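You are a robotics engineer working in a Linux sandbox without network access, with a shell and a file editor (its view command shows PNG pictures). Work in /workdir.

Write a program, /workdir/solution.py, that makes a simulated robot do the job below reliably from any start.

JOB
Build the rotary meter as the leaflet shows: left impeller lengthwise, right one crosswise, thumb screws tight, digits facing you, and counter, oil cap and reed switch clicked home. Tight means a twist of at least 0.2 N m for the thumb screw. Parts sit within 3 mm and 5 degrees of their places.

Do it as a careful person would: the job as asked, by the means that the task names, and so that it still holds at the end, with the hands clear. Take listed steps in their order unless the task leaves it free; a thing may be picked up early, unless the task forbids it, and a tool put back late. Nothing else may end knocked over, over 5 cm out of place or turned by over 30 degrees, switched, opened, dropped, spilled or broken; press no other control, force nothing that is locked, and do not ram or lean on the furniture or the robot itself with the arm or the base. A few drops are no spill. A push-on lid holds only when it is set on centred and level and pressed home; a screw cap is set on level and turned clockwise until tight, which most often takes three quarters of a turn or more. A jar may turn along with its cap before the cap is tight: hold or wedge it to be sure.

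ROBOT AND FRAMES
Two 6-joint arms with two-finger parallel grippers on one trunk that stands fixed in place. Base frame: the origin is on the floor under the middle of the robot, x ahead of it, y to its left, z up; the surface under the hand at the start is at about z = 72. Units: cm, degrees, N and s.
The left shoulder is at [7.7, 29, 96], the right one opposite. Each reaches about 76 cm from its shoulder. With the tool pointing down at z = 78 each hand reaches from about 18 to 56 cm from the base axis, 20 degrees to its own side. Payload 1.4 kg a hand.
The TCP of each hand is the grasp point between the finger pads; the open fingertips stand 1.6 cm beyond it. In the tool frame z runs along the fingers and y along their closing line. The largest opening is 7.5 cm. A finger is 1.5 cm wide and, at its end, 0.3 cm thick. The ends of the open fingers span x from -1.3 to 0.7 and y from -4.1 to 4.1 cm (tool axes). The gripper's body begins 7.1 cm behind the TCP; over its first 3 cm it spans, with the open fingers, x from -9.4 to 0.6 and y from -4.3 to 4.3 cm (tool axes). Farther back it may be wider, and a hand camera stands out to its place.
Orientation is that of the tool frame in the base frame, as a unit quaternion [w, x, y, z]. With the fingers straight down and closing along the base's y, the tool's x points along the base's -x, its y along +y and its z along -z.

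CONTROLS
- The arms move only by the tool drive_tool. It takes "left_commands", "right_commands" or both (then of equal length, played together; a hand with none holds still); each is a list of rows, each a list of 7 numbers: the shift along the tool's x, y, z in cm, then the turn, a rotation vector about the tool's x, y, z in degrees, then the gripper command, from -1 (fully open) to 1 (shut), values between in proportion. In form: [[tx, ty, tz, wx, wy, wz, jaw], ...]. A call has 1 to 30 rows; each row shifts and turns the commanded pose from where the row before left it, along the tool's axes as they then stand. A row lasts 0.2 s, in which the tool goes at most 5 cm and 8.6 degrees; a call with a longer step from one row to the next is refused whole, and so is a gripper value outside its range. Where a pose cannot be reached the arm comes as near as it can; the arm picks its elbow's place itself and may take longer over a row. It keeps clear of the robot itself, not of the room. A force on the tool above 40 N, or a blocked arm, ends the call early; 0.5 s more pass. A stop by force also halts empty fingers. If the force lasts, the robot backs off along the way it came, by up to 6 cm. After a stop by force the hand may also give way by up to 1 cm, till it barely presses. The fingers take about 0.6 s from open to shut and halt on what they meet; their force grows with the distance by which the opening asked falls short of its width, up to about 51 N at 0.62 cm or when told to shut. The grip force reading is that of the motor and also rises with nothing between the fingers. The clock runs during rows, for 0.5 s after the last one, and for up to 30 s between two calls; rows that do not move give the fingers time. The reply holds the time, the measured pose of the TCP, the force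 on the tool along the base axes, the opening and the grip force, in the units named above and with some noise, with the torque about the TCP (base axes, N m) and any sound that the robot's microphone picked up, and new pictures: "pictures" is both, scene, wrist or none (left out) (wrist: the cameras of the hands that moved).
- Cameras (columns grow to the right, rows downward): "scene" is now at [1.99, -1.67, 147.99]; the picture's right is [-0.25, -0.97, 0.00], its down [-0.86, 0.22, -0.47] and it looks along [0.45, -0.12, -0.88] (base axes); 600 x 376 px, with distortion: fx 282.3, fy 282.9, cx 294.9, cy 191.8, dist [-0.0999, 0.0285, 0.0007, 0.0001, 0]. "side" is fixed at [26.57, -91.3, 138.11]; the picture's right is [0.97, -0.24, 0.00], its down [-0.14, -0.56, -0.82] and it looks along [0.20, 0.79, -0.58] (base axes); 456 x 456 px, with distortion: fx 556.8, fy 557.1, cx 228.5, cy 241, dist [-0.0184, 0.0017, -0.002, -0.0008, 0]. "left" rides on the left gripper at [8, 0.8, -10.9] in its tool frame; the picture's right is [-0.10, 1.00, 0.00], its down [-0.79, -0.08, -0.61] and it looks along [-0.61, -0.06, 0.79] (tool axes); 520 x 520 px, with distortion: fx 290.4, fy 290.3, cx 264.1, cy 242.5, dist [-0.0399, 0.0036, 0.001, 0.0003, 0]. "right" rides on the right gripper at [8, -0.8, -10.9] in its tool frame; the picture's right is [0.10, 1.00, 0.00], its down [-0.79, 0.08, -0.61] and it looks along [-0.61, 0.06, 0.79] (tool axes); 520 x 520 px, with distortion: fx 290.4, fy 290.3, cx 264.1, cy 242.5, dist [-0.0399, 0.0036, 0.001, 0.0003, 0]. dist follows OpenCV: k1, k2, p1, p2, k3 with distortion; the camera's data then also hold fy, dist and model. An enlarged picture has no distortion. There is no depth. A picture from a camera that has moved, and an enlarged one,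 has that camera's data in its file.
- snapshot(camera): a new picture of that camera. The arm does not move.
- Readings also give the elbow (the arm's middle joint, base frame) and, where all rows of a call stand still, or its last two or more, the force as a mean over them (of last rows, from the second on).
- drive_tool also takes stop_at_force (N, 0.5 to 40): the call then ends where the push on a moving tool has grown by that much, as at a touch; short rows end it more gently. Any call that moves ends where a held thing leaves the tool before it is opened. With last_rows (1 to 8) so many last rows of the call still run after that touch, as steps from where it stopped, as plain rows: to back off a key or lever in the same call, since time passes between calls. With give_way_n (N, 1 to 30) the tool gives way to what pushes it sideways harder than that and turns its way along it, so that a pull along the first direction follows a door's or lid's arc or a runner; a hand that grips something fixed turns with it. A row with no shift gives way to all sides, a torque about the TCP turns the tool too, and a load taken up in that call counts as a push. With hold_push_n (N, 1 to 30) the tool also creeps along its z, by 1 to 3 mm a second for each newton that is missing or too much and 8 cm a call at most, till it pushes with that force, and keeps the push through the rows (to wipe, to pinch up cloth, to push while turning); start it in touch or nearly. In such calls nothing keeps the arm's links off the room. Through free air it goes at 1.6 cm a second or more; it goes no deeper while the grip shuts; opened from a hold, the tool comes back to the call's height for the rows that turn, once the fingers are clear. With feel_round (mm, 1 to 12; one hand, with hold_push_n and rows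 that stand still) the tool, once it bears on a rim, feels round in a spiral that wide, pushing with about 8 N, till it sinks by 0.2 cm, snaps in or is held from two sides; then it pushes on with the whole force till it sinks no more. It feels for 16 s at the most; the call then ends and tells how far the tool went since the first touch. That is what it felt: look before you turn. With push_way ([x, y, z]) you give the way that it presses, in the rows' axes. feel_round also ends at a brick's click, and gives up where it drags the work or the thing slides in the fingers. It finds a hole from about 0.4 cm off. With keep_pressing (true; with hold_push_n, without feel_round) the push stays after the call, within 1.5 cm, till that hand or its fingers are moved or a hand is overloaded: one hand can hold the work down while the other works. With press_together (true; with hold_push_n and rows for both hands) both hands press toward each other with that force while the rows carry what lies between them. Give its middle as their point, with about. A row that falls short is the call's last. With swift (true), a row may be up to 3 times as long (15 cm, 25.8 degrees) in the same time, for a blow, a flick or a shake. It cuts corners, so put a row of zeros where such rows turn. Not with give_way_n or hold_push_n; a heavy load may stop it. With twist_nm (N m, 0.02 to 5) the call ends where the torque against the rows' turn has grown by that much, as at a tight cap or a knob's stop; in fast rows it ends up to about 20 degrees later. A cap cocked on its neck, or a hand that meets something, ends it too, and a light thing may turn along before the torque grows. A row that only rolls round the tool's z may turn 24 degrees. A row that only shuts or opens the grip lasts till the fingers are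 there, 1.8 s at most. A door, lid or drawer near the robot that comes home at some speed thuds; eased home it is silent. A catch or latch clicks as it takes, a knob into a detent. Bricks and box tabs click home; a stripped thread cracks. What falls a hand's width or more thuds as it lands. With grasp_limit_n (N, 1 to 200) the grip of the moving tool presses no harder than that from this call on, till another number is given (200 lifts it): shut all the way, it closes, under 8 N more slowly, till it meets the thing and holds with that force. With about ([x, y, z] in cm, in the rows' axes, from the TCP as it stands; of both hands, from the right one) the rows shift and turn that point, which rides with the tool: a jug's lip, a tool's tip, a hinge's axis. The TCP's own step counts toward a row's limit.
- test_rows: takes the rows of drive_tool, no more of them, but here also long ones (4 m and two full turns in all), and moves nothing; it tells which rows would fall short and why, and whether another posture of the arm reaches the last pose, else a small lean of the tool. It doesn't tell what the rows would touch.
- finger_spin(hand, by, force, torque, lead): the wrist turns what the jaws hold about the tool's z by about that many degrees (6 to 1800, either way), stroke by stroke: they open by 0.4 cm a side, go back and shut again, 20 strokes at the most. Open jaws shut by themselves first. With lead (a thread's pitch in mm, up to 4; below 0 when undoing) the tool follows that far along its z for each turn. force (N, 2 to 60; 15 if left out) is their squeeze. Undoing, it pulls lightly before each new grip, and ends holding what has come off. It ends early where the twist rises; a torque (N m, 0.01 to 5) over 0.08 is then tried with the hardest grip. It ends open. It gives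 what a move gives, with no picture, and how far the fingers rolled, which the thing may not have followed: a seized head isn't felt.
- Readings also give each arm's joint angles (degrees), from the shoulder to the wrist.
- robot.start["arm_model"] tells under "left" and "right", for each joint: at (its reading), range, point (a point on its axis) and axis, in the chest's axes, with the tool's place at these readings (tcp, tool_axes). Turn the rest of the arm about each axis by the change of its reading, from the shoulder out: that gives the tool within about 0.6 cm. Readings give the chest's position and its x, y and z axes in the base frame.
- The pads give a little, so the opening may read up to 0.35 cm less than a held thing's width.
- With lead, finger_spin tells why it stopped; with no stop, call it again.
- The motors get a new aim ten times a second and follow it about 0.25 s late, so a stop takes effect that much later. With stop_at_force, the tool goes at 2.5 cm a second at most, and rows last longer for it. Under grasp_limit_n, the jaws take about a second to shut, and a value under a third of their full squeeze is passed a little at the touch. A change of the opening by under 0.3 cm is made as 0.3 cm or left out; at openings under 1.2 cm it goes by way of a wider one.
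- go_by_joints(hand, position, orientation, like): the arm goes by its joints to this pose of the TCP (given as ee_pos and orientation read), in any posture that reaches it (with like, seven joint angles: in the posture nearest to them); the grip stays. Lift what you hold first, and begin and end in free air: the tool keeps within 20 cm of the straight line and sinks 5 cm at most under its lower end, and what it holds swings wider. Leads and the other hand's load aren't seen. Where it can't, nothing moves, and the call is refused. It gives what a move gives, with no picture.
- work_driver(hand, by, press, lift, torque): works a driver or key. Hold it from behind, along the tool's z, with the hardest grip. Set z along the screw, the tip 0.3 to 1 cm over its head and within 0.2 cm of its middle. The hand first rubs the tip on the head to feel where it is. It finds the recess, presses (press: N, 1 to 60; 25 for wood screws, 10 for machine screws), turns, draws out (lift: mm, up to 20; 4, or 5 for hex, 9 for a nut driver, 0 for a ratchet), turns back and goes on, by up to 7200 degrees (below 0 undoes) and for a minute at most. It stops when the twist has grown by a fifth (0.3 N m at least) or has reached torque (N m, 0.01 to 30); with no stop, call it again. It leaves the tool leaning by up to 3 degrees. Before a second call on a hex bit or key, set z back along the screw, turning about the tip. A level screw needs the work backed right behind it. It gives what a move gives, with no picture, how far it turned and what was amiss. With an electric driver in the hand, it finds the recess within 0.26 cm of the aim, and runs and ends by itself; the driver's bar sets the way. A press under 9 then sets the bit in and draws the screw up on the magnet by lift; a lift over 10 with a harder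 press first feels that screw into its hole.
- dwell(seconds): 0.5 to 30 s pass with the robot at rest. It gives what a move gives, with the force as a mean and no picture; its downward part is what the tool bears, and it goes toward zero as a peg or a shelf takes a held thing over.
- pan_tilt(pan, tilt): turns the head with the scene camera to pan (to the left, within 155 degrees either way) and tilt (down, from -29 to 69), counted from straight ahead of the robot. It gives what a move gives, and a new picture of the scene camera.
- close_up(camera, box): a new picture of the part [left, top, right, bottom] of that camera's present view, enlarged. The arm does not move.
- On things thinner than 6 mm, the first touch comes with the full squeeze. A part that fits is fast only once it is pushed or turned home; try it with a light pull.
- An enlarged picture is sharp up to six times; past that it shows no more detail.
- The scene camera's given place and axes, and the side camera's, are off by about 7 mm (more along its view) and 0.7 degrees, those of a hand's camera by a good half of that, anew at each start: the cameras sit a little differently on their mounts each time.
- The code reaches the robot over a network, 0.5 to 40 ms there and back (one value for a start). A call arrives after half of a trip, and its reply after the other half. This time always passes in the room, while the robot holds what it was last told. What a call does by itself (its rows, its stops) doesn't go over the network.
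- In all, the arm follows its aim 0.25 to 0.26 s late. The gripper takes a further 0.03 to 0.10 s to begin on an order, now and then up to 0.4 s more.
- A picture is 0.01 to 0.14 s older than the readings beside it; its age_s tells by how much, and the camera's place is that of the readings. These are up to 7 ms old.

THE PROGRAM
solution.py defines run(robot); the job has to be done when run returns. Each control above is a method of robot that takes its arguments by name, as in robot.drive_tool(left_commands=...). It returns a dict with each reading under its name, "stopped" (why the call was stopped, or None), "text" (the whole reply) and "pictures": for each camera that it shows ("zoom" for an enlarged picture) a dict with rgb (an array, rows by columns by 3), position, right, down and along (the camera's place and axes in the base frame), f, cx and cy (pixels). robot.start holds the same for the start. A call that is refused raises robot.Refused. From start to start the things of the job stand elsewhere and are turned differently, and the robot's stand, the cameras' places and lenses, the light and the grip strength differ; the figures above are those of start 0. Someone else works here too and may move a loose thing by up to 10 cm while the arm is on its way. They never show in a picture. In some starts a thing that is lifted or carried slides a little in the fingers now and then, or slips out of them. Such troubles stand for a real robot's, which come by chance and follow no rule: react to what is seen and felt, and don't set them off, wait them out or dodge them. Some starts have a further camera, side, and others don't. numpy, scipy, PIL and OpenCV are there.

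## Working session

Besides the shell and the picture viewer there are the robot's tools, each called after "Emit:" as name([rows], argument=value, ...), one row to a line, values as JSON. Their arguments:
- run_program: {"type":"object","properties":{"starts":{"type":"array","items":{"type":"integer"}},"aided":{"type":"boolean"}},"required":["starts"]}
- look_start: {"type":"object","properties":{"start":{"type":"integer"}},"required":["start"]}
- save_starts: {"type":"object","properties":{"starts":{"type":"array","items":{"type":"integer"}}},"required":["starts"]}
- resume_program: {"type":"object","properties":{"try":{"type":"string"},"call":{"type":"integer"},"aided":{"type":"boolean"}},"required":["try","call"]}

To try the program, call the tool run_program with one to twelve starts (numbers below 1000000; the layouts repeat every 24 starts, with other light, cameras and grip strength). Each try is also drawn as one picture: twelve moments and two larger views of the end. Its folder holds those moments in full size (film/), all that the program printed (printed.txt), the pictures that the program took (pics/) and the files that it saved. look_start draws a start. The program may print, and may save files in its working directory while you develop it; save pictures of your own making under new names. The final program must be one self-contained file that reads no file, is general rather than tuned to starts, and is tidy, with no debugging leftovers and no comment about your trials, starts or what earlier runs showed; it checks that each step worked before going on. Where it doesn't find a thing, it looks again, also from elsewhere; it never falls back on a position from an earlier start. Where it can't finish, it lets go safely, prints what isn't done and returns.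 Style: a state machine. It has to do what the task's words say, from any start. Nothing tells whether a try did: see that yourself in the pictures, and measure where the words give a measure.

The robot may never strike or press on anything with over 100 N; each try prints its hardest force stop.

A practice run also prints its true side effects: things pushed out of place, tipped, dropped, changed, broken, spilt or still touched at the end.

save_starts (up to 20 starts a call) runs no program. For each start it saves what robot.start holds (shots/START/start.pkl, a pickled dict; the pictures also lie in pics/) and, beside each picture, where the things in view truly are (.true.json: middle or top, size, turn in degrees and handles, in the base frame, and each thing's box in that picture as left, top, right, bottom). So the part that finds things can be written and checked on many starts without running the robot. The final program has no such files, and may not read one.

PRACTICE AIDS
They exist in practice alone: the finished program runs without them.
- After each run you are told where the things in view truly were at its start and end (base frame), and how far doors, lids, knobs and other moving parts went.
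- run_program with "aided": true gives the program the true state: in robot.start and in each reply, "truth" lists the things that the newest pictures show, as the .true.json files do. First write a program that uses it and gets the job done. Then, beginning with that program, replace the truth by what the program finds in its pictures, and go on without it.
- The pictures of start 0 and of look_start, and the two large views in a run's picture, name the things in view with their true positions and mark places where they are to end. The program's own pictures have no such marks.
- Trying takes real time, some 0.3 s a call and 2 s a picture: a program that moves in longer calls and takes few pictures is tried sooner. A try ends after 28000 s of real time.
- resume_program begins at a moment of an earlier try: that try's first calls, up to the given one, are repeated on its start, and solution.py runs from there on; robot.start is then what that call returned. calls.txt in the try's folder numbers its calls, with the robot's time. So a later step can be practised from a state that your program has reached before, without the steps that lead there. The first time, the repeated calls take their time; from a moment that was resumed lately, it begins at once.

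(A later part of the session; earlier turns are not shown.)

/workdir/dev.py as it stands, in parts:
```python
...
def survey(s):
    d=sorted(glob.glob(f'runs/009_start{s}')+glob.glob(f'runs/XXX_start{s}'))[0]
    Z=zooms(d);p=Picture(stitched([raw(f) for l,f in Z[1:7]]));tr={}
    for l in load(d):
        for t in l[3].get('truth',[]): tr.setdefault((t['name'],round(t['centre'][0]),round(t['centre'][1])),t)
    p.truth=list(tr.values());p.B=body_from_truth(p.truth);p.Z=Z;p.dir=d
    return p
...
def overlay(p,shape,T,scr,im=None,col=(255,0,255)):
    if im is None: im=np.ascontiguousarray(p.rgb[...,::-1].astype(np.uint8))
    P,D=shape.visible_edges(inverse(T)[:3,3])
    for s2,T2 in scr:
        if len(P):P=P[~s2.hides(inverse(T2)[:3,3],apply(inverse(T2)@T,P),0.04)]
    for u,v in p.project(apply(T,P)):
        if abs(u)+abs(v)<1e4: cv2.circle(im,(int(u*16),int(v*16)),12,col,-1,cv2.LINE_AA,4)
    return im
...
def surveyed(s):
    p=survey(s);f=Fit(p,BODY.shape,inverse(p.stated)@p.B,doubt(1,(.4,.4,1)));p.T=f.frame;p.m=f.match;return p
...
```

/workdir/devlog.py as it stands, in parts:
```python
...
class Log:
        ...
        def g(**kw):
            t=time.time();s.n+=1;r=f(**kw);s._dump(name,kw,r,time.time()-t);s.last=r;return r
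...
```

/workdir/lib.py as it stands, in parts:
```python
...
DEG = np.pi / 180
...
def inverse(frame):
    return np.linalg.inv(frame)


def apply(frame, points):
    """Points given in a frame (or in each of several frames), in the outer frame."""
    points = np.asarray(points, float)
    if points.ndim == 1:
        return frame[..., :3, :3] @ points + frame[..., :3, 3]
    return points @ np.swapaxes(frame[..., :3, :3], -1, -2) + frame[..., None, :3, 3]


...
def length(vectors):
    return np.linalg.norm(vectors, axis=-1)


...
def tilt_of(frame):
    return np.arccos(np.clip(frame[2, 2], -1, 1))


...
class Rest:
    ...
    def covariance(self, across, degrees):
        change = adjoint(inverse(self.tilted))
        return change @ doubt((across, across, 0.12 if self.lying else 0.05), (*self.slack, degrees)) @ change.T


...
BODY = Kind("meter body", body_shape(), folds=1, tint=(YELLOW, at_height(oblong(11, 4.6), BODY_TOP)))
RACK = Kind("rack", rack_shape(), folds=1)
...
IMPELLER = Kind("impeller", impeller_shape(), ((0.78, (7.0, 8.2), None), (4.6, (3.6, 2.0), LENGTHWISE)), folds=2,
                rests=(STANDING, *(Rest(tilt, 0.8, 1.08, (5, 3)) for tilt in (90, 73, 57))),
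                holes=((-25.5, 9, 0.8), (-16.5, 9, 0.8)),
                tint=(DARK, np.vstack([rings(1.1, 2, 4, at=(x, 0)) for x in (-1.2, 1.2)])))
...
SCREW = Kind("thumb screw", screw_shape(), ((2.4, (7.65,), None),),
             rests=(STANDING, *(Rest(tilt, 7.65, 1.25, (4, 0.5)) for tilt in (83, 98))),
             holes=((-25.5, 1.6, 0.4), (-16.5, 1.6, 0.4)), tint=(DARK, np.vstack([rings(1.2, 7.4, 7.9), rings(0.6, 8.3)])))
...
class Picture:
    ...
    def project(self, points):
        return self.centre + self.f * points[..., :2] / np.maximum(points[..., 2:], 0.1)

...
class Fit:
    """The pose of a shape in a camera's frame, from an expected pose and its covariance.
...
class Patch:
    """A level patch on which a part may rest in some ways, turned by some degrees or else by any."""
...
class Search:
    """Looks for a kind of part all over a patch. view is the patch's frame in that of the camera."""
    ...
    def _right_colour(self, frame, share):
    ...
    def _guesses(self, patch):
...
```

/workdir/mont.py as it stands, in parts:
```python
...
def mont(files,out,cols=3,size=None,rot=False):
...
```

```bash
cd /workdir && cat exp/cell0.py exp/simple.py exp/e6.py exp/e7.py devlog.py build.py
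```

```text
import pickle
OUT=open('out.txt','w',buffering=1);FITS=open('fits.pkl','wb')
np.set_printoptions(precision=2,suppress=True,linewidth=220)
def say(*a): print(*a,file=OUT)
class Head:
    def __init__(s,belief,stated): s.belief=belief;s.pose=stated
    def jacobian(s): return np.zeros((6,len(s.belief.covariance)))
    def note_camera(s,st): s.pose=st
def tpose(t): return pose([*t['centre'][:2],t['foot_top_z'][0]])@turn('z',t['yaw']*DEG)
KINDS=[IMPELLER,IMPELLER,DOWEL,DOWEL,PLATE,BEARING,BEARING,GEAR,GEAR,MAGNET,COVER,SCREW,SCREW,COUNTER,CAP,REED]
class Cell:
    def __init__(s,robot):
        s.robot=robot;s.belief=b=Belief();s.arms=[Arm(robot,h,b) for h in('left','right')]
        s.head=Head(b,stated_camera(robot.start['pictures']['scene']));s.scene=Camera(robot,'scene',b,np.eye(4),doubt((.5,.5,.9),.5),s.head)
        s.body=Thing(b,BODY);s.rack=Thing(b,RACK);s.parts=[Thing(b,k) for k in KINDS]
    def things(s): return [t for t in(s.body,s.rack,*s.parts) if t.found]
    def clutter(s,*skip): return Clutter(np.vstack([apply(t.pose,t.shape.skin) for t in s.things() if t not in skip and not isinstance(t.parent,Arm)]))
    def parkq(s,a): return np.array([-60*a.linkage.mirror,-15,110,70,0,0])*DEG
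    def park(s,a): a.follow(s.clutter().route(a,s.parkq(a)),rest=0,free=False)
    def travel(s,a,T): return a.follow(s.clutter().route(a,a.linkage.joints(T) if T.ndim==2 else T),rest=2)
    def match(s,cam,pic,t,least=.4):
        rows=t.jacobian_from(cam);view=inverse(cam.pose);exp=view@t.pose
        sight=apply(inverse(t.pose),t.middle)-inverse(exp)[:3,3]
        floor=doubt(.012,.15);floor[:3,:3]+=np.outer(sight,sight)*.004**2
        prior=rows@s.belief.covariance@rows.T+floor
        scr=[o for o in s.things()+[a.fingers for a in s.arms] if o is not t and length(np.cross(o.middle-t.middle,unit(t.middle-cam.pose[:3,3])))<(length(np.ptp(o.shape.corners,axis=0))+length(np.ptp(t.shape.corners,axis=0)))/2]
        f=Fit(pic,t.shape,exp,prior,[(o.shape,view@o.pose) for o in scr],t.kind.spins)
        ok=f.match>least and f.surprise<7;st=step_of(inverse(exp)@f.frame)
        g=gap_between(t.pose,cam.pose@f.frame)/[1,1,1,DEG,DEG,DEG]
        say('   #%d %s %s m%.2f n%d s%.1f'%(s.robot.n,cam.name,t.kind.name,f.match,f.count,f.surprise),g,'' if ok else 'REJ')
        pickle.dump(dict(n=s.robot.n,cam=cam.name,name=t.kind.name,exp=exp,frame=f.frame,prior=prior,match=f.match,scr=[(o.kind.name,view@o.pose,o.parent.width if o.kind.name=='fingers' else 0) for o in scr],w=t.parent.width if isinstance(t.parent,Arm) else None),FITS);FITS.flush()
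        if ok: s.belief.learn(rows,prior,st,f.information)
        return ok
    def look(s,cam,things,margin=1.,also=()):
        for a in s.arms: a.fingers.shape=fingers_shape(a.width)
        P=np.vstack([apply(t.pose,t.shape.corners[t.shape.corners[:,2]>-3]) for t in things])
        pic=cam.picture_of(P,margin)
        return [s.match(cam,pic,t) for t in(*things,*also)]
    def truth(s,t):
        c=[x for x in s.robot.last.get('truth',[]) if x['name']==t.kind.name]
        if not c: return say('   truth none')
        x=min(c,key=lambda x:length(x['centre']-t.middle));say('   TRUTH',t.kind.name,'in body',apply(inverse(s.B),x['centre']),'foot %.1f yaw %d tilt %d'%(x['foot_top_z'][0]-72,x['yaw'],x['tilt']),'belief',apply(inverse(s.body.pose),t.middle),'yaw %.1f'%(yaw_of(s.B@inverse(s.body.pose)@t.pose)/DEG))
    def begin(s):
        r=s.robot
        for a in s.arms: a.follow(timed(a.linkage,np.linspace(a.joints,s.parkq(a),20),20));a.anchor()
        s.B=B=body_from_truth(r.start['truth']);d=B[:3,3]-s.head.pose[:3,3]
        R=r.pan_tilt(pan=float(np.arctan2(d[1],d[0])/DEG),tilt=float(min(68,np.arctan2(-d[2],length(d[:2]))/DEG)));s.head.pose=stated_camera(R['pictures']['scene'])
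        s.body.put(B,doubt((1,1,.02),(.05,.05,1)));s.rack.put(np.eye(4),doubt((.1,.1,.02),.1),s.body);s.body.found=s.rack.found=True
        for x in R['truth']:
            t=[t for t in s.parts if t.kind.name==x['name'] and not t.found]
            if t and x['tilt']<10: t[0].put(tpose(x),doubt((.5,.5,.03),(2,2,5) if t[0].kind in(SCREW,DOWEL) else (.3,.3,5)));t[0].found=True
        s.look(s.scene,[s.body],2)
        for a in s.arms:
            a.open_to(4)
            for k,(yaw,pitch) in enumerate(((-40,20),(40,10))):
                d=s.body.middle-a.linkage.base;az=np.arctan2(d[1],d[0]);rr=min(length(d[:2])-5,46)
                s.travel(a,tp([*(a.linkage.base[:2]+rr*unit(d[:2])),88],az/DEG+yaw,pitch))
                s.look(a.camera,[a.fingers],.3);s.look(a.camera,[s.body],3)
            s.park(a)
    def plan(s,t,seat,entry):
        c=s.clutter(t);G=grasps_of(t.kind);best=(np.inf,)
        for a in s.arms:
            up=(abs(G.frames[...,2,2]+1)<.35)
            A=c.grasp_costs(a,t.kind,t.pose,1.5,up);Bc=c.grasp_costs(a,t.kind,seat,entry+.5,up&np.isfinite(A).any(1)[:,None])
            A,Bc=(x.reshape(len(x),-1,G.period) for x in(A,Bc));tot=A.min(1)+Bc.min(1);i,j=np.unravel_index(tot.argmin(),tot.shape)
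            if tot[i,j]<best[0]:
                y0,y1=(x[i,:,j].argmin()*G.period+j for x in(A,Bc));best=(tot[i,j],a,G.frames[i,y0],G.widths[i],turn('z',(YAWS[y1]-YAWS[y0])*DEG))
        if np.isfinite(best[0]): say('PLAN',t.kind.name,'cost %.2f'%best[0],best[1].side,'pitch %.0f'%(180-tilt_of(best[2])/DEG),'h',apply(best[2],PINCH),best[1].linkage.joints(t.pose@best[2])/DEG,best[1].linkage.joints(seat@best[4]@best[2])/DEG)
        return best
    def st(s,a,tag,goal=None,point=PINCH):
        r=a.reply;say(' %s #%d t%.0f'%(tag,s.robot.n,r['t']),'' if goal is None else gap_between(a.pose@pose(point),goal@pose(point))/[1,1,1,DEG,DEG,DEG],'F',r.get(a.side+'_mean force',a.reading('ft_force')),'w',a.width,r['stopped'] or '',[l for l in r['text'].split('\n') if not l.startswith(('left','right','t:','chest','head'))] or '')
    def above(s,a,goal,point,rise): return a.solve(shift(z=rise)@goal,point,a.FINE,a.linkage.joints(goal))
    def square(s,a,goal,point,rise,used,tol=1.0):
        for i in range(3):
            e=gap_between(a.linkage.tool(a.solve(goal,point,used)),goal)/DEG
            if length(e[3:5])<tol and (5 in used or abs(e[5])<4): break
            say('   square',e[3:]);a.ease(s.above(a,goal,point,rise))
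    def trim(s,a,goal,point,used,tol):
        for i in range(6):
            q=a.solve(goal,point,used);T=a.linkage.tool(a.solve(goal,point,a.SHOULDER));e=gap_between(T@pose(point),goal@pose(point))
            say('   arc',e/[1,1,1,DEG,DEG,DEG])
            if length(e[:3])<tol and(5 not in used or abs(e[5])<.6*DEG) or i==5: return i
            q[1]=a.joints[1];a.follow([q])
    def onarc(s,a,goal,point,used,rise):
        q=a.solve(goal,point,used);q[1]+=rise/a.linkage.jacobian(q,point)[2,1];return q
    def pick(s,a,t,G,w,lift=True):
        for o in s.arms:
            if o is not a and abs(o.joints-s.parkq(o)).max()>.2: s.park(o)
        goal=lambda z=0:shift(z=z)@t.pose@G;used=a.FINE_WITH_ROLL if t.kind.grips[0][2] else a.FINE
        top=apply(t.pose,t.shape.corners)[:,2].max()-apply(goal(),hand_corners(w)[0])[:,2].min()
        a.open_to(min(7.5,w+2.5));s.travel(a,s.above(a,goal(),PINCH,top+2.2));s.st(a,'view',goal(top+2.2))
        s.look(a.camera,[t],1.5)
        a.open_to(opening_for(w));s.square(a,goal(),PINCH,top+1.5,used,1.5)
        a.ease(a.solve(goal(top+.5),PINCH,used));s.st(a,'near',goal(top+.5))
        s.look(a.camera,[t],.8,[a.fingers])
        a.ease(s.onarc(a,goal(),PINCH,used,.4));s.st(a,'down',goal());s.look(a.camera,[t],.6);s.trim(a,goal(),PINCH,used,.1)
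        for i in range(3):
            if gap_between(a.pose,goal())[2]>-.1: break
            a.ease(a.solve(goal(),PINCH,a.SHOULDER));s.st(a,'dip',goal())
        if not lift: return
        a.open_to(0);a.relax(1,grasp_limit_n=200);s.st(a,'shut',goal())
        t.hand_to(a);a.held=t;t.loosen(doubt((.05,.15,.03),(2,1.5,3),t.frame[:3,:3]))
        a.ease(a.solve(shift(z=2.5)@a.pose,t.frame[:3,3],a.FINE));s.st(a,'lift')
        s.look(a.camera,[t],.6,[a.fingers]);s.truth(t);say('   in hand',step_of(t.frame@G)/[1,1,1,DEG,DEG,DEG])
    def place(s,a,t,seat,entry,refs,push):
        goal=lambda z:shift(z=z)@seat()@inverse(t.frame);used=a.FINE_WITH_ROLL if t.kind.folds else a.FINE
        P=lambda:apply(t.frame,(0,0,.8*(t.kind is IMPELLER)));H=lambda:apply(inverse(seat()),t.pose[:3,3])[2]
        up=2.2+.8*(t.kind is IMPELLER)
        s.travel(a,s.above(a,goal(entry),P(),up));s.st(a,'hover',goal(entry+up),P());t.loosen(doubt(.05,.5));s.look(a.camera,refs,1.,[t])
        s.square(a,goal(entry),P(),up-.5,used)
        for attempt in range(4):
            a.ease(s.onarc(a,goal(entry),P(),used,.55));s.st(a,'low',goal(entry+.55),P())
            s.look(a.camera,[t],.5)
            for i in range(3):
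                s.look(a.camera,refs,.5)
                if not s.trim(a,goal(entry),P(),used,.07 if i==0 else .09): break
            s.truth(t)
            a.ease(a.solve(goal(entry),P(),a.SHOULDER),a.solve(goal(entry-.8),P(),a.FINE),free=False);s.st(a,'DIP',goal(entry),P())
            if H()<entry-.3: break
            s.look(a.camera,refs,.5,[t]);s.truth(t);s.st(a,'BLOCKED',goal(entry),P())
        if entry>1.7: a.glide(goal(-.3),1.6,free=False)
        else: a.ease(a.solve(goal(-.3),P(),a.FINE),free=False)
        s.st(a,'in',goal(0),P());s.truth(t)
        if H()>.2: a.press(5,P(),2);s.st(a,'shake',goal(0),P());s.truth(t)
        for f in push:
            a.press(f,P());s.st(a,'press %d'%f,goal(0),P());s.truth(t)
        a.relax();s.st(a,'relax',goal(0),P())
    def release(s,a,t,w,refs):
        t.hand_to(s.body);a.held=None;t.built=True
        a.open_to(max(1.7,w+.9));a.relax(1);s.st(a,'open');t.loosen(doubt(.1,1.5))
        top=apply(t.pose,t.shape.corners)[:,2].max()-apply(a.pose,hand_corners(w)[0])[:,2].min()
        a.ease(a.solve(shift(z=top+1)@a.pose,PINCH,a.FINE));s.look(a.camera,refs+[t],.5);s.truth(t)
DOWN=pose(rotation=np.diag([-1.,1,-1]))
def tp(p,yaw=0,pitch=0,side=0): return pose(p)@turn('z',yaw*DEG)@turn('y',-pitch*DEG)@turn('x',side*DEG)@DOWN
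def read_tool(r,h):
    q=r[h+'_orientation'];return pose(r[h+'_ee_pos'],Rotation.from_quat([*q[1:],q[0]]).as_matrix())
class SArm:
    def __init__(s,robot,h):
        s.robot=robot;s.h=h;s.k=Linkage(robot.start,h);s.T=read_tool(robot.start,h);s.q=s.k.joints(s.T);s.jaw=-1
    def play(s,Q,**kw):
        rows=[]
        for q in Q:
            T=s.k.tool(q);d=step_of(inverse(s.T)@T);rows.append([*map(float,d[:3]),*map(float,d[3:]/DEG),s.jaw]);s.T=T;s.q=q
        for i in range(0,len(rows),30): r=s.robot.drive_tool(**{s.h+'_commands':rows[i:i+30]},**(kw if i+30>=len(rows) else {}))
        s.r=r;return r
    def goq(s,q,wait=3,**kw):
        n=1
        while True:
            Q=np.linspace(s.q,q,n+1);T=s.k.tool(Q);D=np.array([step_of(inverse(a)@b) for a,b in zip(T,T[1:])])
            if length(D[:,:3]).max()<4.8 and length(D[:,3:]).max()<8.3*DEG:break
            n+=1
        return s.play(list(Q[1:])+[q]*wait,**kw)
    def go(s,T,**kw):
        q=s.k.joints(T)
        assert s.k.margin(q)>0,q/DEG
        return s.goq(q,**kw)
def px(p,P):
    d=np.array(P)-p['position']
    return p['cx']+p['f']*d@p['right']/(d@p['along']),p['cy']+p['f']*d@p['down']/(d@p['along'])
def campose(p): return pose(p['position'],Rotation.from_matrix(np.array([p['right'],p['down'],p['along']]).T).as_matrix())
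def body_from_truth(tr):
    P=[t for t in tr if t['name']=='dowel pin'];y=P[0]['yaw']*DEG;R=turn('z',y)
    t=min(P,key=lambda t:np.array(t['centre'])@R[:3,0])
    return pose([*t['centre'][:2],72])@R@shift(26.5,5.0)
def run(robot):
    robot=Log(robot);c=Cell(robot);c.begin()
    steps=[(IMPELLER,shift(-1.6,0,.9),4.2,[5]),(IMPELLER,shift(1.6,0,.9)@turn('z',90*DEG),4.2,[5]),(DOWEL,shift(-4.6,1.8,4.7),1.2,[10,20]),(DOWEL,shift(4.6,1.8,4.7),1.2,[10,20]),(PLATE,shift(0,0,5.9),4.5,[10]),
      (BEARING,shift(-1.6,0,6.6),3.8,[10,20]),(BEARING,shift(1.6,0,6.6),3.8,[15]),(GEAR,shift(-1.6,0,7.7),2.7,[10]),(GEAR,shift(1.6,0,7.7),2.7,[10]),(MAGNET,shift(-1.6,0,9.1),1.3,[10])]
    for kind,S,entry,push in steps:
        P=[(c.plan(t,c.body.pose@S,entry),t) for t in c.parts if t.kind is kind and t.found and not t.built]
        if not P: continue
        p,t=min(P,key=lambda p:p[0][0])
        if len(p)==1: say('NOPLAN',kind.name);break
        _,a,G,w,spin=p;refs=[c.body]+[o for o in c.parts if o.built and o.kind is PLATE]
        c.pick(a,t,G,w);c.place(a,t,lambda:c.body.pose@S@spin,entry,refs,push);c.release(a,t,w,refs)
    c.park(a)
def run(robot):
    say(list(robot.start.keys()),list((robot.start.get('pictures') or {}).keys()))
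    L=load('/workdir/runs/013_start0');st=L[0][3]
    robot.start.setdefault('arm_model',st['arm_model'])
    robot.start['pictures']={k:robot.snapshot(camera=k)['pictures'][k] for k in('scene','left','right')}
    robot.start['truth']=st['truth']
    robot=Log(robot);c=Cell(robot)
    for a in c.arms:a.anchor()
    c.begin()
    for t in c.parts:
        if t.found and (abs(apply(inverse(c.B),t.middle))[:2]<(7,3)).all():
            t.put(inverse(c.B)@t.pose,doubt(.1,1),c.body);t.built=True
    steps=[(GEAR,shift(-1.6,0,7.7),2.7,[10]),(GEAR,shift(1.6,0,7.7),2.7,[10]),(MAGNET,shift(-1.6,0,9.1),1.3,[10]),(COVER,shift(0,0,7.3),3.1,[10]),(SCREW,shift(-5.3,-.4,5.9),5.4,[3]),
      (COUNTER,shift(-1.6,0,11.3),.8,[5,10,15,20,28]),(CAP,shift(2.5,1.3,11.3),.9,[5,10,15,20,28]),(REED,shift(-1.6,.6,13.5),1.4,[5,10,15,20,28])]
    for kind,S,entry,push in steps:
        P=[(c.plan(t,c.body.pose@S,entry),t) for t in c.parts if t.kind is kind and t.found and not t.built]
        if not P: continue
        p,t=min(P,key=lambda p:p[0][0])
        if len(p)==1: say('NOPLAN',kind.name);continue
        _,a,G,w,spin=p;refs=[c.body]+[o for o in c.parts if o.built and o.kind in(PLATE,COVER,COUNTER)]
        refs=refs[-2:]
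        c.pick(a,t,G,w);c.place(a,t,lambda:c.body.pose@S@spin,entry,refs,push)
        if kind is SCREW:
            c.release(a,t,w,refs)
            cl=c.clutter(t);Gs=grasps_of(SCREW);best=(np.inf,)
            for b in c.arms:
                A=cl.grasp_costs(b,SCREW,t.pose,2,abs(Gs.frames[...,2,2]+1)<1e-3);i,j=np.unravel_index(A.argmin(),A.shape)
                if A[i,j]<best[0]:best=(A[i,j],b,Gs.frames[i,j])
            _,a,G=best;say('spin with',a.side,a.linkage.joints(t.pose@G)/DEG)
            c.pick(a,t,G,w,False)
            for k in range(5):
                r=robot.finger_spin(hand=a.side,by=720,force=15,torque=.3,lead=1.0);a._note(r);say(r['text']);c.look(a.camera,refs,.5,[t]);c.truth(t)
            a.aim=a.q;a.open_to(3.4);a.anchor();a.ease(a.solve(shift(z=3)@a.pose,PINCH,a.FINE))
        else: c.release(a,t,w,refs)
    c.park(a)
import pickle,time
class Log:
    def __init__(s,robot):
        s._r=robot;s.start=robot.start;s.Refused=robot.Refused;s._f=open('log.pkl','wb');s.n=0;s._dump('start',{},robot.start,0)
    def _dump(s,name,kw,r,dt):
        r=dict(r);r['pictures']={k:{a:b for a,b in v.items() if a!='rgb'} for k,v in (r.get('pictures') or {}).items()}
        pickle.dump((s.n,name,kw,r,dt),s._f);s._f.flush()
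    def __getattr__(s,name):
        f=getattr(s._r,name)
        def g(**kw):
            t=time.time();s.n+=1;r=f(**kw);s._dump(name,kw,r,time.time()-t);s.last=r;return r
        return g
def load(d):
    f=open(d+'/log.pkl','rb');L=[]
    while True:
        try:L.append(pickle.load(f))
        except EOFError:return L
import sys,glob
parts=sorted(glob.glob('/workdir/src/*.py'))
s=''.join(open(f).read() for f in parts)
for f in sys.argv[1:]: s+='\n'+open(f).read()
open('/workdir/solution.py','w').write(s.rstrip()+'\n')
open('/workdir/lib.py','w').write(''.join(open(f).read() for f in parts)+'\n'+open('/workdir/exp/simple.py').read())
compile(s,'solution.py','exec')
```

```bash
cd /workdir && cat dev.py sh.py tr.py py; cat /tmp/det.py; cat exp/e2.py; ls runs; df -h /workdir | tail -1
```

```text
import sys;sys.path.insert(0,'/workdir')
from lib import *
import json,glob,pickle,time
from devlog import load
from mont import mont
np.set_printoptions(precision=2,suppress=True,linewidth=200)
def pic(path):
    d=json.load(open(path[:-4]+'.json'));d['rgb']=cv2.imread(path)[...,::-1]
    if 'dist' in d:
        K=np.array([[d['f'],0,d['cx']],[0,d['fy'],d['cy']],[0,0,1]]);K2=K.copy();K2[1,1]=d['f']
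        d['rgb']=cv2.undistort(d['rgb'],K,np.array(d['dist']),None,K2)
    p=Picture(d);p.path=path;return p
def zooms(d):
    L=[l for l in load(d) if l[1]=='close_up'];F=sorted(glob.glob(d+'/pics/*zoom.png'),key=lambda f:int(f.split('/')[-1].split('_')[0]))
    return list(zip(L,F))
def draw(p,items,up=1,im=None,screens=False):
    if im is None: im=cv2.resize(p.rgb[...,::-1].astype(np.uint8),None,fx=up,fy=up,interpolation=cv2.INTER_CUBIC)
    for k,(sh,T) in enumerate(items):
        P,D=sh.visible_edges(inverse(T)[:3,3])
        if screens:
            for s2,T2 in items:
                if T2 is not T and len(P): P=P[~s2.hides(inverse(T2)[:3,3],apply(inverse(T2)@T,P),0.0)]
        for u,v in (p.project(apply(T,P))+.5)*up-.5:
            if abs(u)+abs(v)<1e4: cv2.circle(im,(int(u*16),int(v*16)),14,[(255,0,255),(0,255,0),(0,0,255),(255,255,0)][k%4],-1,cv2.LINE_AA,4)
    return im
def rectify(p,T,z,x0,x1,y0,y1,s=60):
    X,Y=np.meshgrid(np.arange(x0,x1,1/s),np.arange(y1,y0,-1/s))
    g=p.project(apply(T,np.stack([X,Y,X*0+z],-1).reshape(-1,3))).reshape(*X.shape,2).astype(np.float32)
    im=cv2.remap(p.rgb[...,::-1].astype(np.uint8),g,None,cv2.INTER_CUBIC)
    for x in range(int(np.ceil(x0)),int(x1)+1):
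        for y in range(int(np.ceil(y0)),int(y1)+1):
            c=(int(round((x-x0)*s)),int(round((y1-y)*s)));cv2.drawMarker(im,c,(0,0,255) if x%5==0 and y%5==0 else (255,120,0),cv2.MARKER_CROSS,11 if x==0 and y==0 else 4)
    return im
def cov(*s): s=np.array(s,float);s[3:]*=DEG;return np.diag(s**2)
def fit_geometry(make,params,free,views,iters=6,spreads=(4,3,2,1.5,1.2,1.2),prior=None,fix_pose=False):
    """views: list of [picture, frame, screens]; numeric shape derivatives via nearest edge points"""
    from scipy.spatial import cKDTree
    for it in range(iters):
        sh=make(**params);alts=[make(**{**params,k:params[k]+0.01}) for k in free];n=len(free)
        H=np.eye(n)*4;g=np.zeros(n);store=[];sp=spreads[min(it,len(spreads)-1)];res=[]
        for v in views:
            p,T=v[:2];eye=inverse(T)[:3,3];P,D=sh.visible_edges(eye);ok=p.holds(p.project(apply(T,P)))
            for s2,T2 in v[2]: ok&=~s2.hides(inverse(T2)[:3,3],apply(inverse(T2)@T,P),0.1)
            P,D=P[ok],D[ok];px_,nr=p.outline(T,P,D);m,c=p.nearest_edges(px_,nr,sp*1.3);J=p.sensitivity(T,P,nr);G=np.zeros((len(P),n))
            for k,a in enumerate(alts):
                if len(a.edges)==len(sh.edges): A=a.edges[cKDTree(sh.edges[:,0]).query(P)[1],0]
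                else:
                    A,DA=a.facing_edges(eye);i=cKDTree(np.c_[A,DA*.3]).query(np.c_[P,D*.3])[1];t=unit(D+DA[i]);A=A[i]-t*((A[i]-P)*t).sum(1)[:,None]
                G[:,k]=(np.clip((A-P)/0.01,-2,2)*J[:,:3]).sum(1)
            w=c/(1+(m/sp)**2)**2;Hp=J.T@(w[:,None]*J)+np.eye(6)*1e-1;gp=J.T@(w*m)
            if len(v)>3: Hp=Hp+v[4];gp=gp-v[4]@step_of(inverse(v[3])@T)
            if fix_pose: Hp=Hp+1e12*np.eye(6)
            X=G.T@(w[:,None]*J);Hi=np.linalg.inv(Hp)
            H+=G.T@(w[:,None]*G)-X@Hi@X.T;g+=G.T@(w*m)-X@Hi@gp;store.append((Hi,gp,X));res.append((c*np.exp(-.5*m**2)).mean())
        d=np.linalg.solve(H,g)
        for k,x in zip(free,d):params[k]+=x
        for v,(Hi,gp,X) in zip(views,store): v[1]=v[1]@nudge(Hi@(gp-X.T@d))
    sd=np.sqrt(np.diag(np.linalg.inv(H)))
    print('match %.2f'%np.mean(res),', '.join('%s=%.3f'%(k,params[k])+('?' if s>0.02 else '') for k,s in zip(free,sd)))
    return params
def raw(path):
    d=json.load(open(path[:-4]+'.json'));d['rgb']=cv2.imread(path)[...,::-1];return d
def survey(s):
    d=sorted(glob.glob(f'runs/009_start{s}')+glob.glob(f'runs/XXX_start{s}'))[0]
    Z=zooms(d);p=Picture(stitched([raw(f) for l,f in Z[1:7]]));tr={}
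    for l in load(d):
        for t in l[3].get('truth',[]): tr.setdefault((t['name'],round(t['centre'][0]),round(t['centre'][1])),t)
    p.truth=list(tr.values());p.B=body_from_truth(p.truth);p.Z=Z;p.dir=d
    return p
def moves(d,h):
    L=load(d);st=L[0][3];k=Linkage(st,h);T=read_tool(st,h);q0=k.joints(T);a0=q0;out=[]
    for n,name,kw,r,dt in L[1:]:
        if name=='go_by_joints' and kw['hand']==h: T=pose(kw['position'],Rotation.from_quat(np.roll(kw['orientation'],-1)).as_matrix());A=[k.joints(T)]
        elif name!='drive_tool' or h+'_commands' not in kw: continue
        else:
            A=[]
            for row in kw[h+'_commands']: T=T@nudge(np.array(row[:6])*[1,1,1,DEG,DEG,DEG]);A.append(k.joints(T))
        q=k.joints(read_tool(r,h));out.append(dict(n=n,A=np.array(A)/DEG,a0=a0/DEG,q0=q0/DEG,q=q/DEG,kw=kw,r=r,name=name,k=k));q0=q;a0=A[-1]
    return out
def fits(d):
    f=open(d+'/fits.pkl','rb');L=[]
    while True:
        try:L.append(pickle.load(f))
        except EOFError:return L
KIND={k.name:k for k in list(globals().values()) if isinstance(k,Kind)};KIND['body']=BODY
@functools.cache
def zoomfiles(d): return {l[0]:f for l,f in zooms(d)}
def screens_of(f): return [(fingers_shape(w) if n=='fingers' else KIND[n].shape,T) for n,T,w in f['scr']]
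def views(ds,name,least=.3,cam=None):
    return [[pic(zoomfiles(d)[f['n']]),f['frame'],screens_of(f)] for d in ds for f in fits(d) if f['name']==name and f['match']>least]
def overlay(p,shape,T,scr,im=None,col=(255,0,255)):
    if im is None: im=np.ascontiguousarray(p.rgb[...,::-1].astype(np.uint8))
    P,D=shape.visible_edges(inverse(T)[:3,3])
    for s2,T2 in scr:
        if len(P):P=P[~s2.hides(inverse(T2)[:3,3],apply(inverse(T2)@T,P),0.04)]
    for u,v in p.project(apply(T,P)):
        if abs(u)+abs(v)<1e4: cv2.circle(im,(int(u*16),int(v*16)),12,col,-1,cv2.LINE_AA,4)
    return im
def show(d,ns,cols=4,size=None):
    F=fits(d);ims=[]
    for n in ns:
        p=pic(zoomfiles(d)[n]);im=np.ascontiguousarray(p.rgb[...,::-1].astype(np.uint8))
        for k,f in enumerate([f for f in F if f['n']==n]): overlay(p,fingers_shape(f['w']) if f['name']=='fingers' else KIND[f['name']].shape,f['frame'],screens_of(f),im,[(255,0,255),(0,255,0),(0,0,255),(255,255,0)][k%4])
        if im.shape[0]==im.shape[1]: im=np.ascontiguousarray(im[::-1,::-1])
        cv2.putText(im,str(n),(5,22),0,.7,(0,0,255),2);ims.append(im)
    mont(ims,'/tmp/m.png',min(cols,len(ims)),size)
@functools.cache
def surveyed(s):
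    p=survey(s);f=Fit(p,BODY.shape,inverse(p.stated)@p.B,doubt(1,(.4,.4,1)));p.T=f.frame;p.m=f.match;return p
def tpose(t,k):
    return pose(t['centre'])@turn('z',t['yaw']*DEG)@shift(z=-k.middle[2])
from dev import *
a=sys.argv;show(glob.glob('runs/'+a[1].replace('_','_start'))[0],[int(x) for x in a[3:]],5 if int(a[2])<370 else 4,int(a[2]))
import json,glob
def truth(s):
    out={}
    for f in sorted(glob.glob(f'shots/{s}/pics/*.true.json')):
        d=json.load(open(f))
        for t in d['things']:
            out[(t['name'],tuple(t['centre']))]=t
        for k in d:
            if k not in('time_s','things'): print(k,d[k])
    return [out[k] for k in sorted(out)]
if __name__=='__main__':
    for s in range(24):
        print(s,' | '.join(f"{t['name'][:4]+t['name'].split()[-1][:1]} {t['centre'][0]:.0f},{t['centre'][1]:.0f},{t['yaw']:.0f}"+(f" T{t['tilt']}" if t['tilt']>4 else '')+('' if t['foot_top_z'][0]==72 else f" z{t['foot_top_z'][0]-72:.1f}") for t in truth(s)))
#!/bin/bash
cd /workdir; rm -f /tmp/m.png; OMP_NUM_THREADS=1 OPENBLAS_NUM_THREADS=1 PYTHONPATH=$PYTHONPATH:/workdir exec python3 "$@"
from dev import *
ORDER=[(COVER,1),(PLATE,1),(COUNTER,1),(IMPELLER,2),(SCREW,2),(GEAR,2),(BEARING,2),(MAGNET,1),(CAP,1),(REED,1),(DOWEL,2)]
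for s in map(int,sys.argv[1:]):
    p=surveyed(s);known=[(BODY,np.eye(4)),(RACK,np.eye(4))];out=[]
    t0=time.time();r=Search(p,p.T,LEAFLET).finds(Patch((0,26,0),(14,9),(STANDING,),range(-12,13,4)),lambda f:True)
    print(s,'leaflet',[(round(m,2),f[:2,3].round(1).tolist(),round(yaw_of(f)/DEG)) for m,f,_ in r[:2]],'%.1fs'%(time.time()-t0))
    known+=[(NEIGHBOURS,np.eye(4))]+[(LEAFLET,f) for m,f,_ in r[:1]];surveyed.cache_clear()
    for k,n in ORDER:
        t0=time.time();got=[];rest=[]
        def allowed(f):
            P=apply(f,k.shape.skin[::7]*.7+.3*k.middle)
            return not any((np.array([(apply(inverse(T),P)@pl[:,:3].T+pl[:,3]).max(1) for pl in o.shape.solids]).min(0)<0).mean()>.35 for o,T in known)
        for patch in [Patch(h,(.7,.7),(IN_HOLE,)) for h in k.holes]+[Patch((-1,2,0),(38,25),k.rests)]:
            if len(got)==n: break
            for m,f,_ in Search(p,p.T,k,[(o.shape,p.T@T) for o,T in known]).finds(patch,allowed):
                if not allowed(f): rest.append('(%.2f)'%m);continue
                if len(got)==n: rest.append('%.1f'%m);continue
                known.append((k,f));c=apply(p.B@f,k.middle);t=min([t for t in p.truth if t['name']==k.name],key=lambda t:length(c-t['centre']))
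                e=length(c-t['centre']);ey=wrap(yaw_of(p.B@f)-t['yaw']*DEG,2*np.pi/k.folds)/DEG if k.folds else 0;et=tilt_of(f)/DEG-t['tilt']
                got.append('%.1f'%m+(' BAD %.1f %d %d'%(e,ey,et) if e>.6 or abs(ey)>5 or abs(et)>5 else ''))
        out.append('%s %s%s [%s] %.0fs'%(k.name.split()[-1][:4],' '.join(got),' MISSING'*(len(got)<n),' '.join([x for x in rest if x[0]!='('][:1]),time.time()-t0))
    print('  ',' | '.join(out),flush=True)
def run(robot):
    robot=Log(robot)
    A={h:SArm(robot,h) for h in('left','right')}
    B=body_from_truth(robot.start['truth']);c=apply(B,(0,0,5))
    park={h:np.array([-75*a.k.mirror,-20,110,70,0,0])*DEG for h,a in A.items()}
    for h,a in A.items(): a.goq(park[h],0)
    robot.close_up(camera='scene',box=[60,38,540,338])
    d=apply(B,(0,2,0))-robot.start['pictures']['scene']['position']
    p=robot.pan_tilt(pan=float(np.arctan2(d[1],d[0])/DEG),tilt=float(min(68,np.arctan2(-d[2],length(d[:2]))/DEG)))['pictures']['scene']
    w=300*p['f']/1450;hh=188*p['f']/1450
    for j in(-1,1):
        for i in(-2,0,2):
            u,v=p['cx']+i*w*.97,p['cy']+j*hh*.97
            robot.close_up(camera='scene',box=[u-w,v-hh,u+w,v+hh])
    h=min(A,key=lambda h:length(apply(B,(-21,0,0))-A[h].k.base)) if int(p['f']*10)%2 else 'right'
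    a=A[h];tg=apply(B,(-21,2,0) if h=='left' else (19,-5,0))
    az=np.arctan2(*(tg-a.k.base)[1::-1])/DEG
    for pitch in range(10,70,5):
        T=tp(tg+[0,0,21],az,pitch)
        if a.k.margin(a.k.joints(T))>0.05:break
    a.go(T)
    robot.close_up(camera=h,box=[80,0,440,360])
    for jaw,hw in((-1,120),(0,75),(0.7,55)):
        a.jaw=jaw;a.play([a.q]*3)
        robot.close_up(camera=h,box=[264-hw,240-hw,264+hw,240+hw])
003_start0
004_start0
005_start0
006_start0
006_start1
007_start0
008_start0
008_start12
008_start5
009_start0
009_start1
009_start10
009_start11
009_start2
009_start3
009_start4
009_start5
009_start6
009_start7
009_start8
009_start9
010_start0
011_start0
012_start0
012_start1
013_start0
013_start21
014_start0
/dev/vda        252G  1.9G   80G   3% /
```

View /workdir/start0/pics/000_side.png

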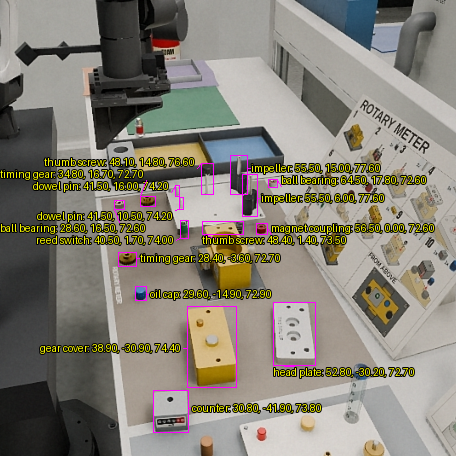

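```bash
cd /workdir && cat mont.py; cat > /tmp/v.py <<'E'
from dev import *
ims=[np.ascontiguousarray(survey(s).rgb[...,::-1].astype(np.uint8)) for s in (2,11)]
print(ims[0].shape)
cv2.imwrite('/tmp/m.png',np.vstack([cv2.resize(i,(1700,720)) for i in ims]))
E
./py /tmp/v.py
```

```text
import sys,cv2,numpy as np
def mont(files,out,cols=3,size=None,rot=False):
    ims=[cv2.imread(f) if isinstance(f,str) else f for f in files]
    if rot: ims=[i[::-1,::-1] for i in ims]
    if size: ims=[cv2.resize(i,(size,int(size*i.shape[0]/i.shape[1])),interpolation=cv2.INTER_AREA) for i in ims]
    h=max(i.shape[0] for i in ims);w=max(i.shape[1] for i in ims)
    rows=(len(ims)+cols-1)//cols
    M=np.zeros((rows*h,cols*w,3),np.uint8)
    for k,i in enumerate(ims): M[k//cols*h:k//cols*h+i.shape[0],k%cols*w:k%cols*w+i.shape[1]]=i
    cv2.imwrite(out,M)
if __name__=='__main__':
    a=sys.argv
    mont(a[5:],a[1],int(a[2]),int(a[3]) or None,bool(int(a[4])))
(733, 1731, 3)
```

View /tmp/m.png

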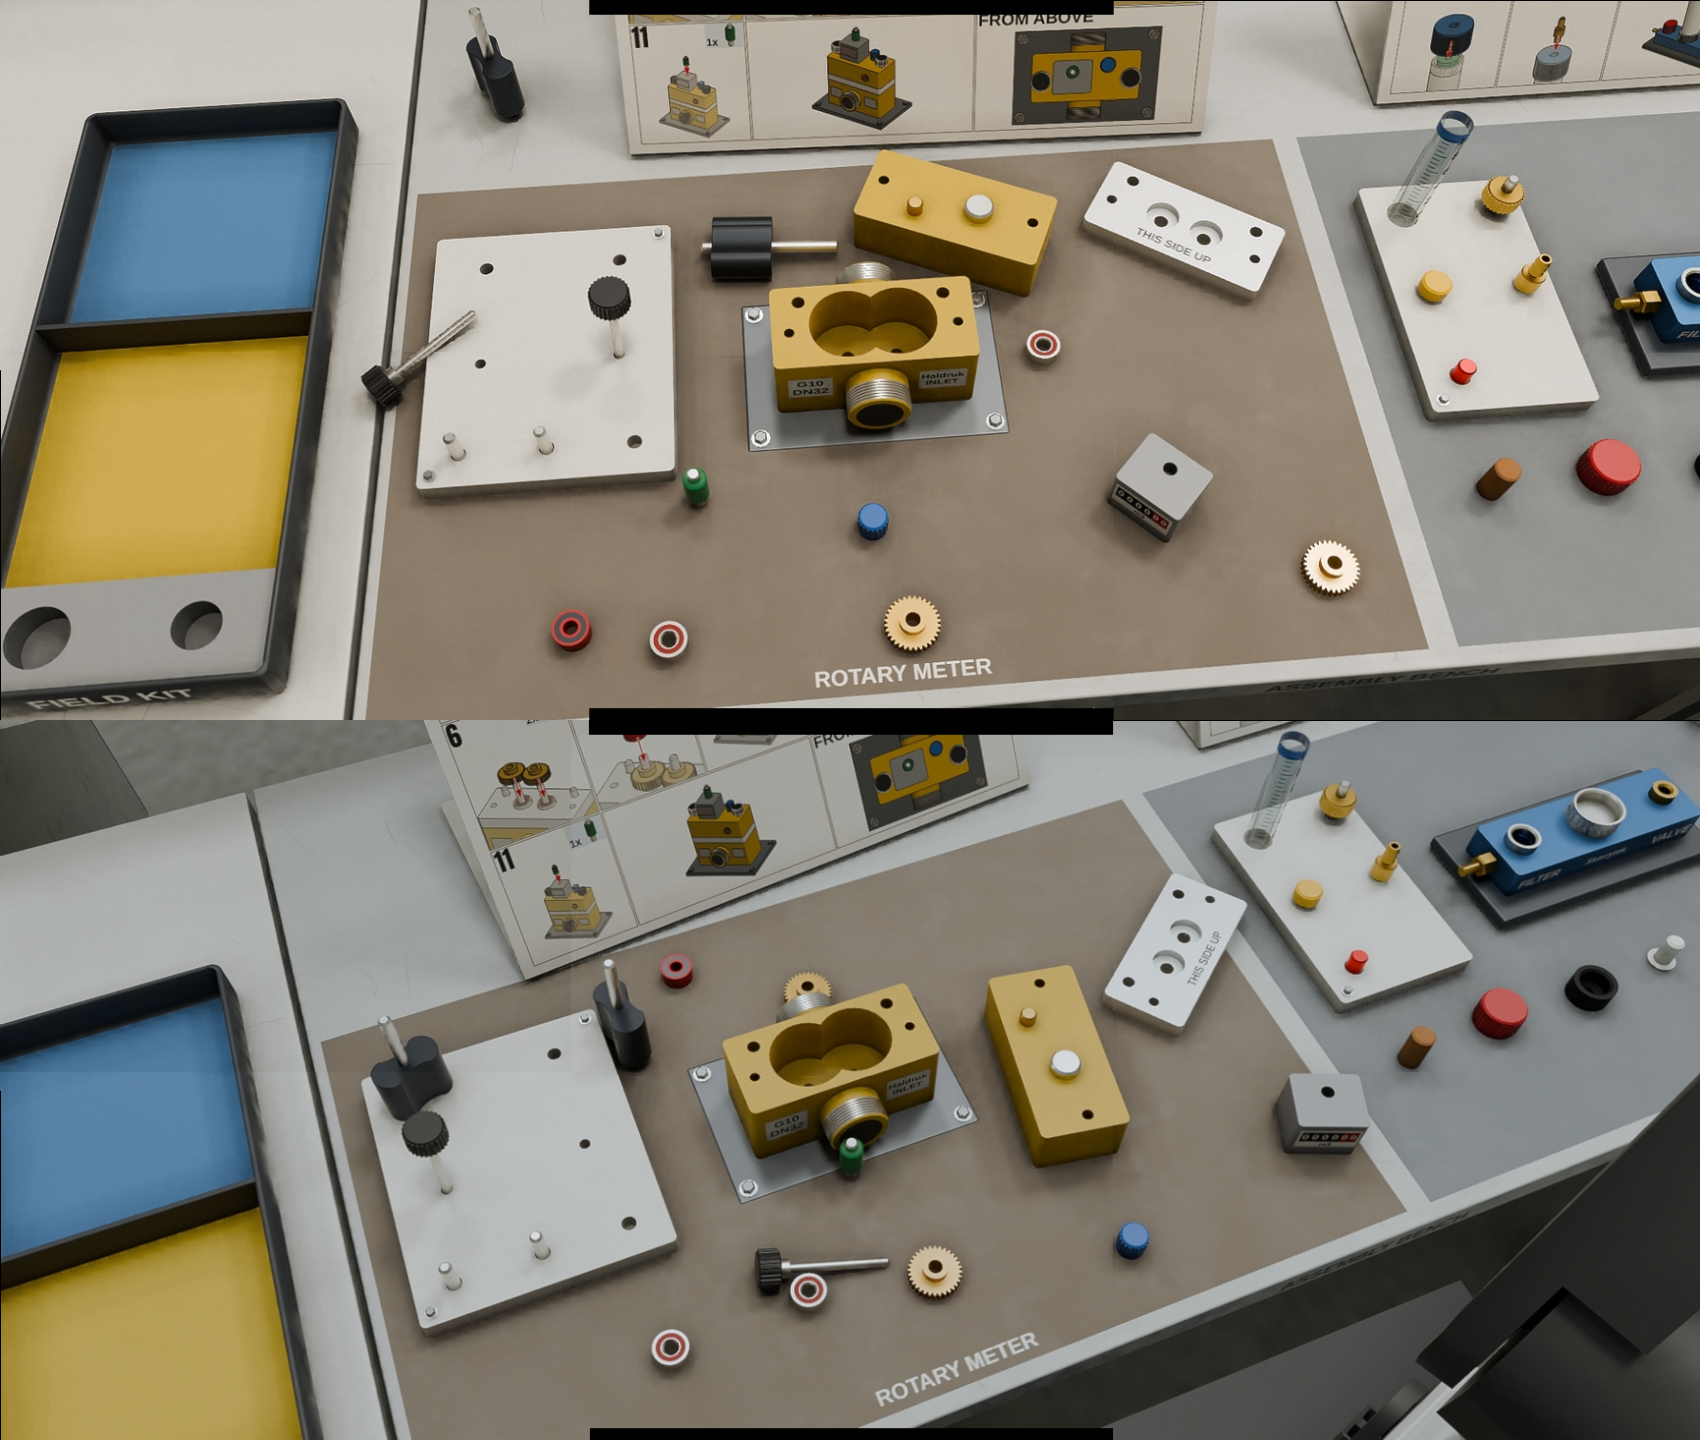

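```bash
cd /workdir && cat > /tmp/d2.py <<'E'
from dev import *
ims=[]
for s,k,pick in ((11,SCREW,lambda t:t['tilt']>30),(2,SCREW,lambda t:t['tilt']>30),(1,SCREW,lambda t:t['tilt']>30),(2,IMPELLER,lambda t:t['tilt']<30)):
    p=surveyed(s)
    for t in [t for t in p.truth if t['name']==k.name and pick(t)]:
        c=apply(inverse(p.B),t['centre']);print(s,t,c)
        S=Search(p,p.T,k,[(BODY.shape,p.T),(RACK.shape,p.T)])
        G=sorted(S._guesses(Patch((-1,2,0),(38,25),k.rests)),key=lambda g:-g[0])
        near=[(i,g) for i,g in enumerate(G) if length(apply(g[1],k.middle)-c)<2.5][:4]
        print(' top',[round(float(g[0])) for g in G[:5]],len(G))
        for i,(sc,f,r) in near:
            F=Fit(p,k.shape,p.T@f,r.covariance(.3,5),S.screens)
            print('  rank',i,'score %.0f'%sc,apply(f,k.middle),'tilt %.0f'%(tilt_of(f)/DEG),S._right_colour(p.T@f,.3),'match %.2f'%F.match,F.count,S._right_colour(F.frame,.6),'tilt %.0f'%(tilt_of(inverse(p.T)@F.frame)/DEG))
            im=overlay(p,k.shape,F.frame,S.screens);u,v=p.project(apply(p.T,c)).astype(int);im=cv2.copyMakeBorder(im,100,100,100,100,0);ims.append(cv2.resize(im[v:v+200,u:u+200],None,fx=2,fy=2))
mont(ims,'/tmp/m.png',4,380)
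E
./py /tmp/d2.py
```

```text
11 {'name': 'thumb screw', 'centre': [34.7, -15.3, 72.8], 'size': [2.4, 2.4, 8.3], 'yaw': 69.0, 'tilt': 82, 'foot_top_z': [71.1, 74.6]} [ -5.2 -11.8   0.8]
 top [61, 57, 55, 53, 53] 5976
  rank 7 score 49 [ -5.53 -12.14   0.82] tilt 83 True match 0.43 357 True tilt 85
  rank 20 score 45 [ -5.1  -12.36   0.82] tilt 83 True match 0.58 356 True tilt 77
  rank 28 score 44 [ -5.17 -11.83   0.82] tilt 83 True match 0.57 356 True tilt 81
  rank 44 score 42 [ -4.91 -11.91   0.82] tilt 83 True match 0.57 356 True tilt 81
2 {'name': 'thumb screw', 'centre': [49.0, 23.6, 73.9], 'size': [2.4, 2.4, 8.3], 'yaw': -144.0, 'tilt': 101, 'foot_top_z': [71.9, 75.9]} [-29.1   2.5   1.9]
 top [57, 57, 55, 55, 55] 5936
  rank 101 score 40 [-29.09   2.01   0.82] tilt 83 True match 0.43 270 True tilt 86
  rank 192 score 38 [-29.38   2.32   0.82] tilt 83 True match 0.53 273 True tilt 83
  rank 223 score 37 [-28.7    1.17   0.82] tilt 83 True match 0.40 200 True tilt 83
  rank 290 score 36 [-29.02   2.08   0.82] tilt 83 True match 0.44 268 True tilt 86
1 {'name': 'thumb screw', 'centre': [52.6, -9.8, 72.8], 'size': [2.4, 2.4, 8.3], 'yaw': -70.0, 'tilt': 82, 'foot_top_z': [70.7, 75.0]} [-10.7   1.1   0.8]
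 top [56, 54, 52, 52, 52] 5771
  rank 17 score 46 [-10.92   1.     1.74] tilt 98 True match 0.55 298 True tilt 94
  rank 19 score 45 [-10.58   1.23   0.82] tilt 83 True match 0.43 285 True tilt 83
  rank 41 score 43 [-10.67   0.93   1.74] tilt 98 True match 0.51 285 True tilt 94
  rank 46 score 43 [-11.16   1.07   0.82] tilt 83 True match 0.62 285 True tilt 82
2 {'name': 'impeller', 'centre': [71.7, 19.9, 76.7], 'size': [4.6, 2.3, 9.5], 'yaw': 28.0, 'tilt': 0, 'foot_top_z': [72.0, 81.5]} [-25.4  25.2   4.7]
 top [49, 48, 48, 48, 47] 10416
  rank 18 score 45 [-25.55  25.16   4.68] tilt 0 True match 0.81 369 True tilt 0
  rank 59 score 40 [-25.55  25.16   4.67] tilt 0 True match 0.81 373 True tilt 0
  rank 182 score 36 [-25.55  25.16   4.68] tilt 0 True match 0.55 358 True tilt 0
  rank 1052 score 31 [-25.27  25.13   4.67] tilt 0 True match 0.48 371 True tilt 0
```

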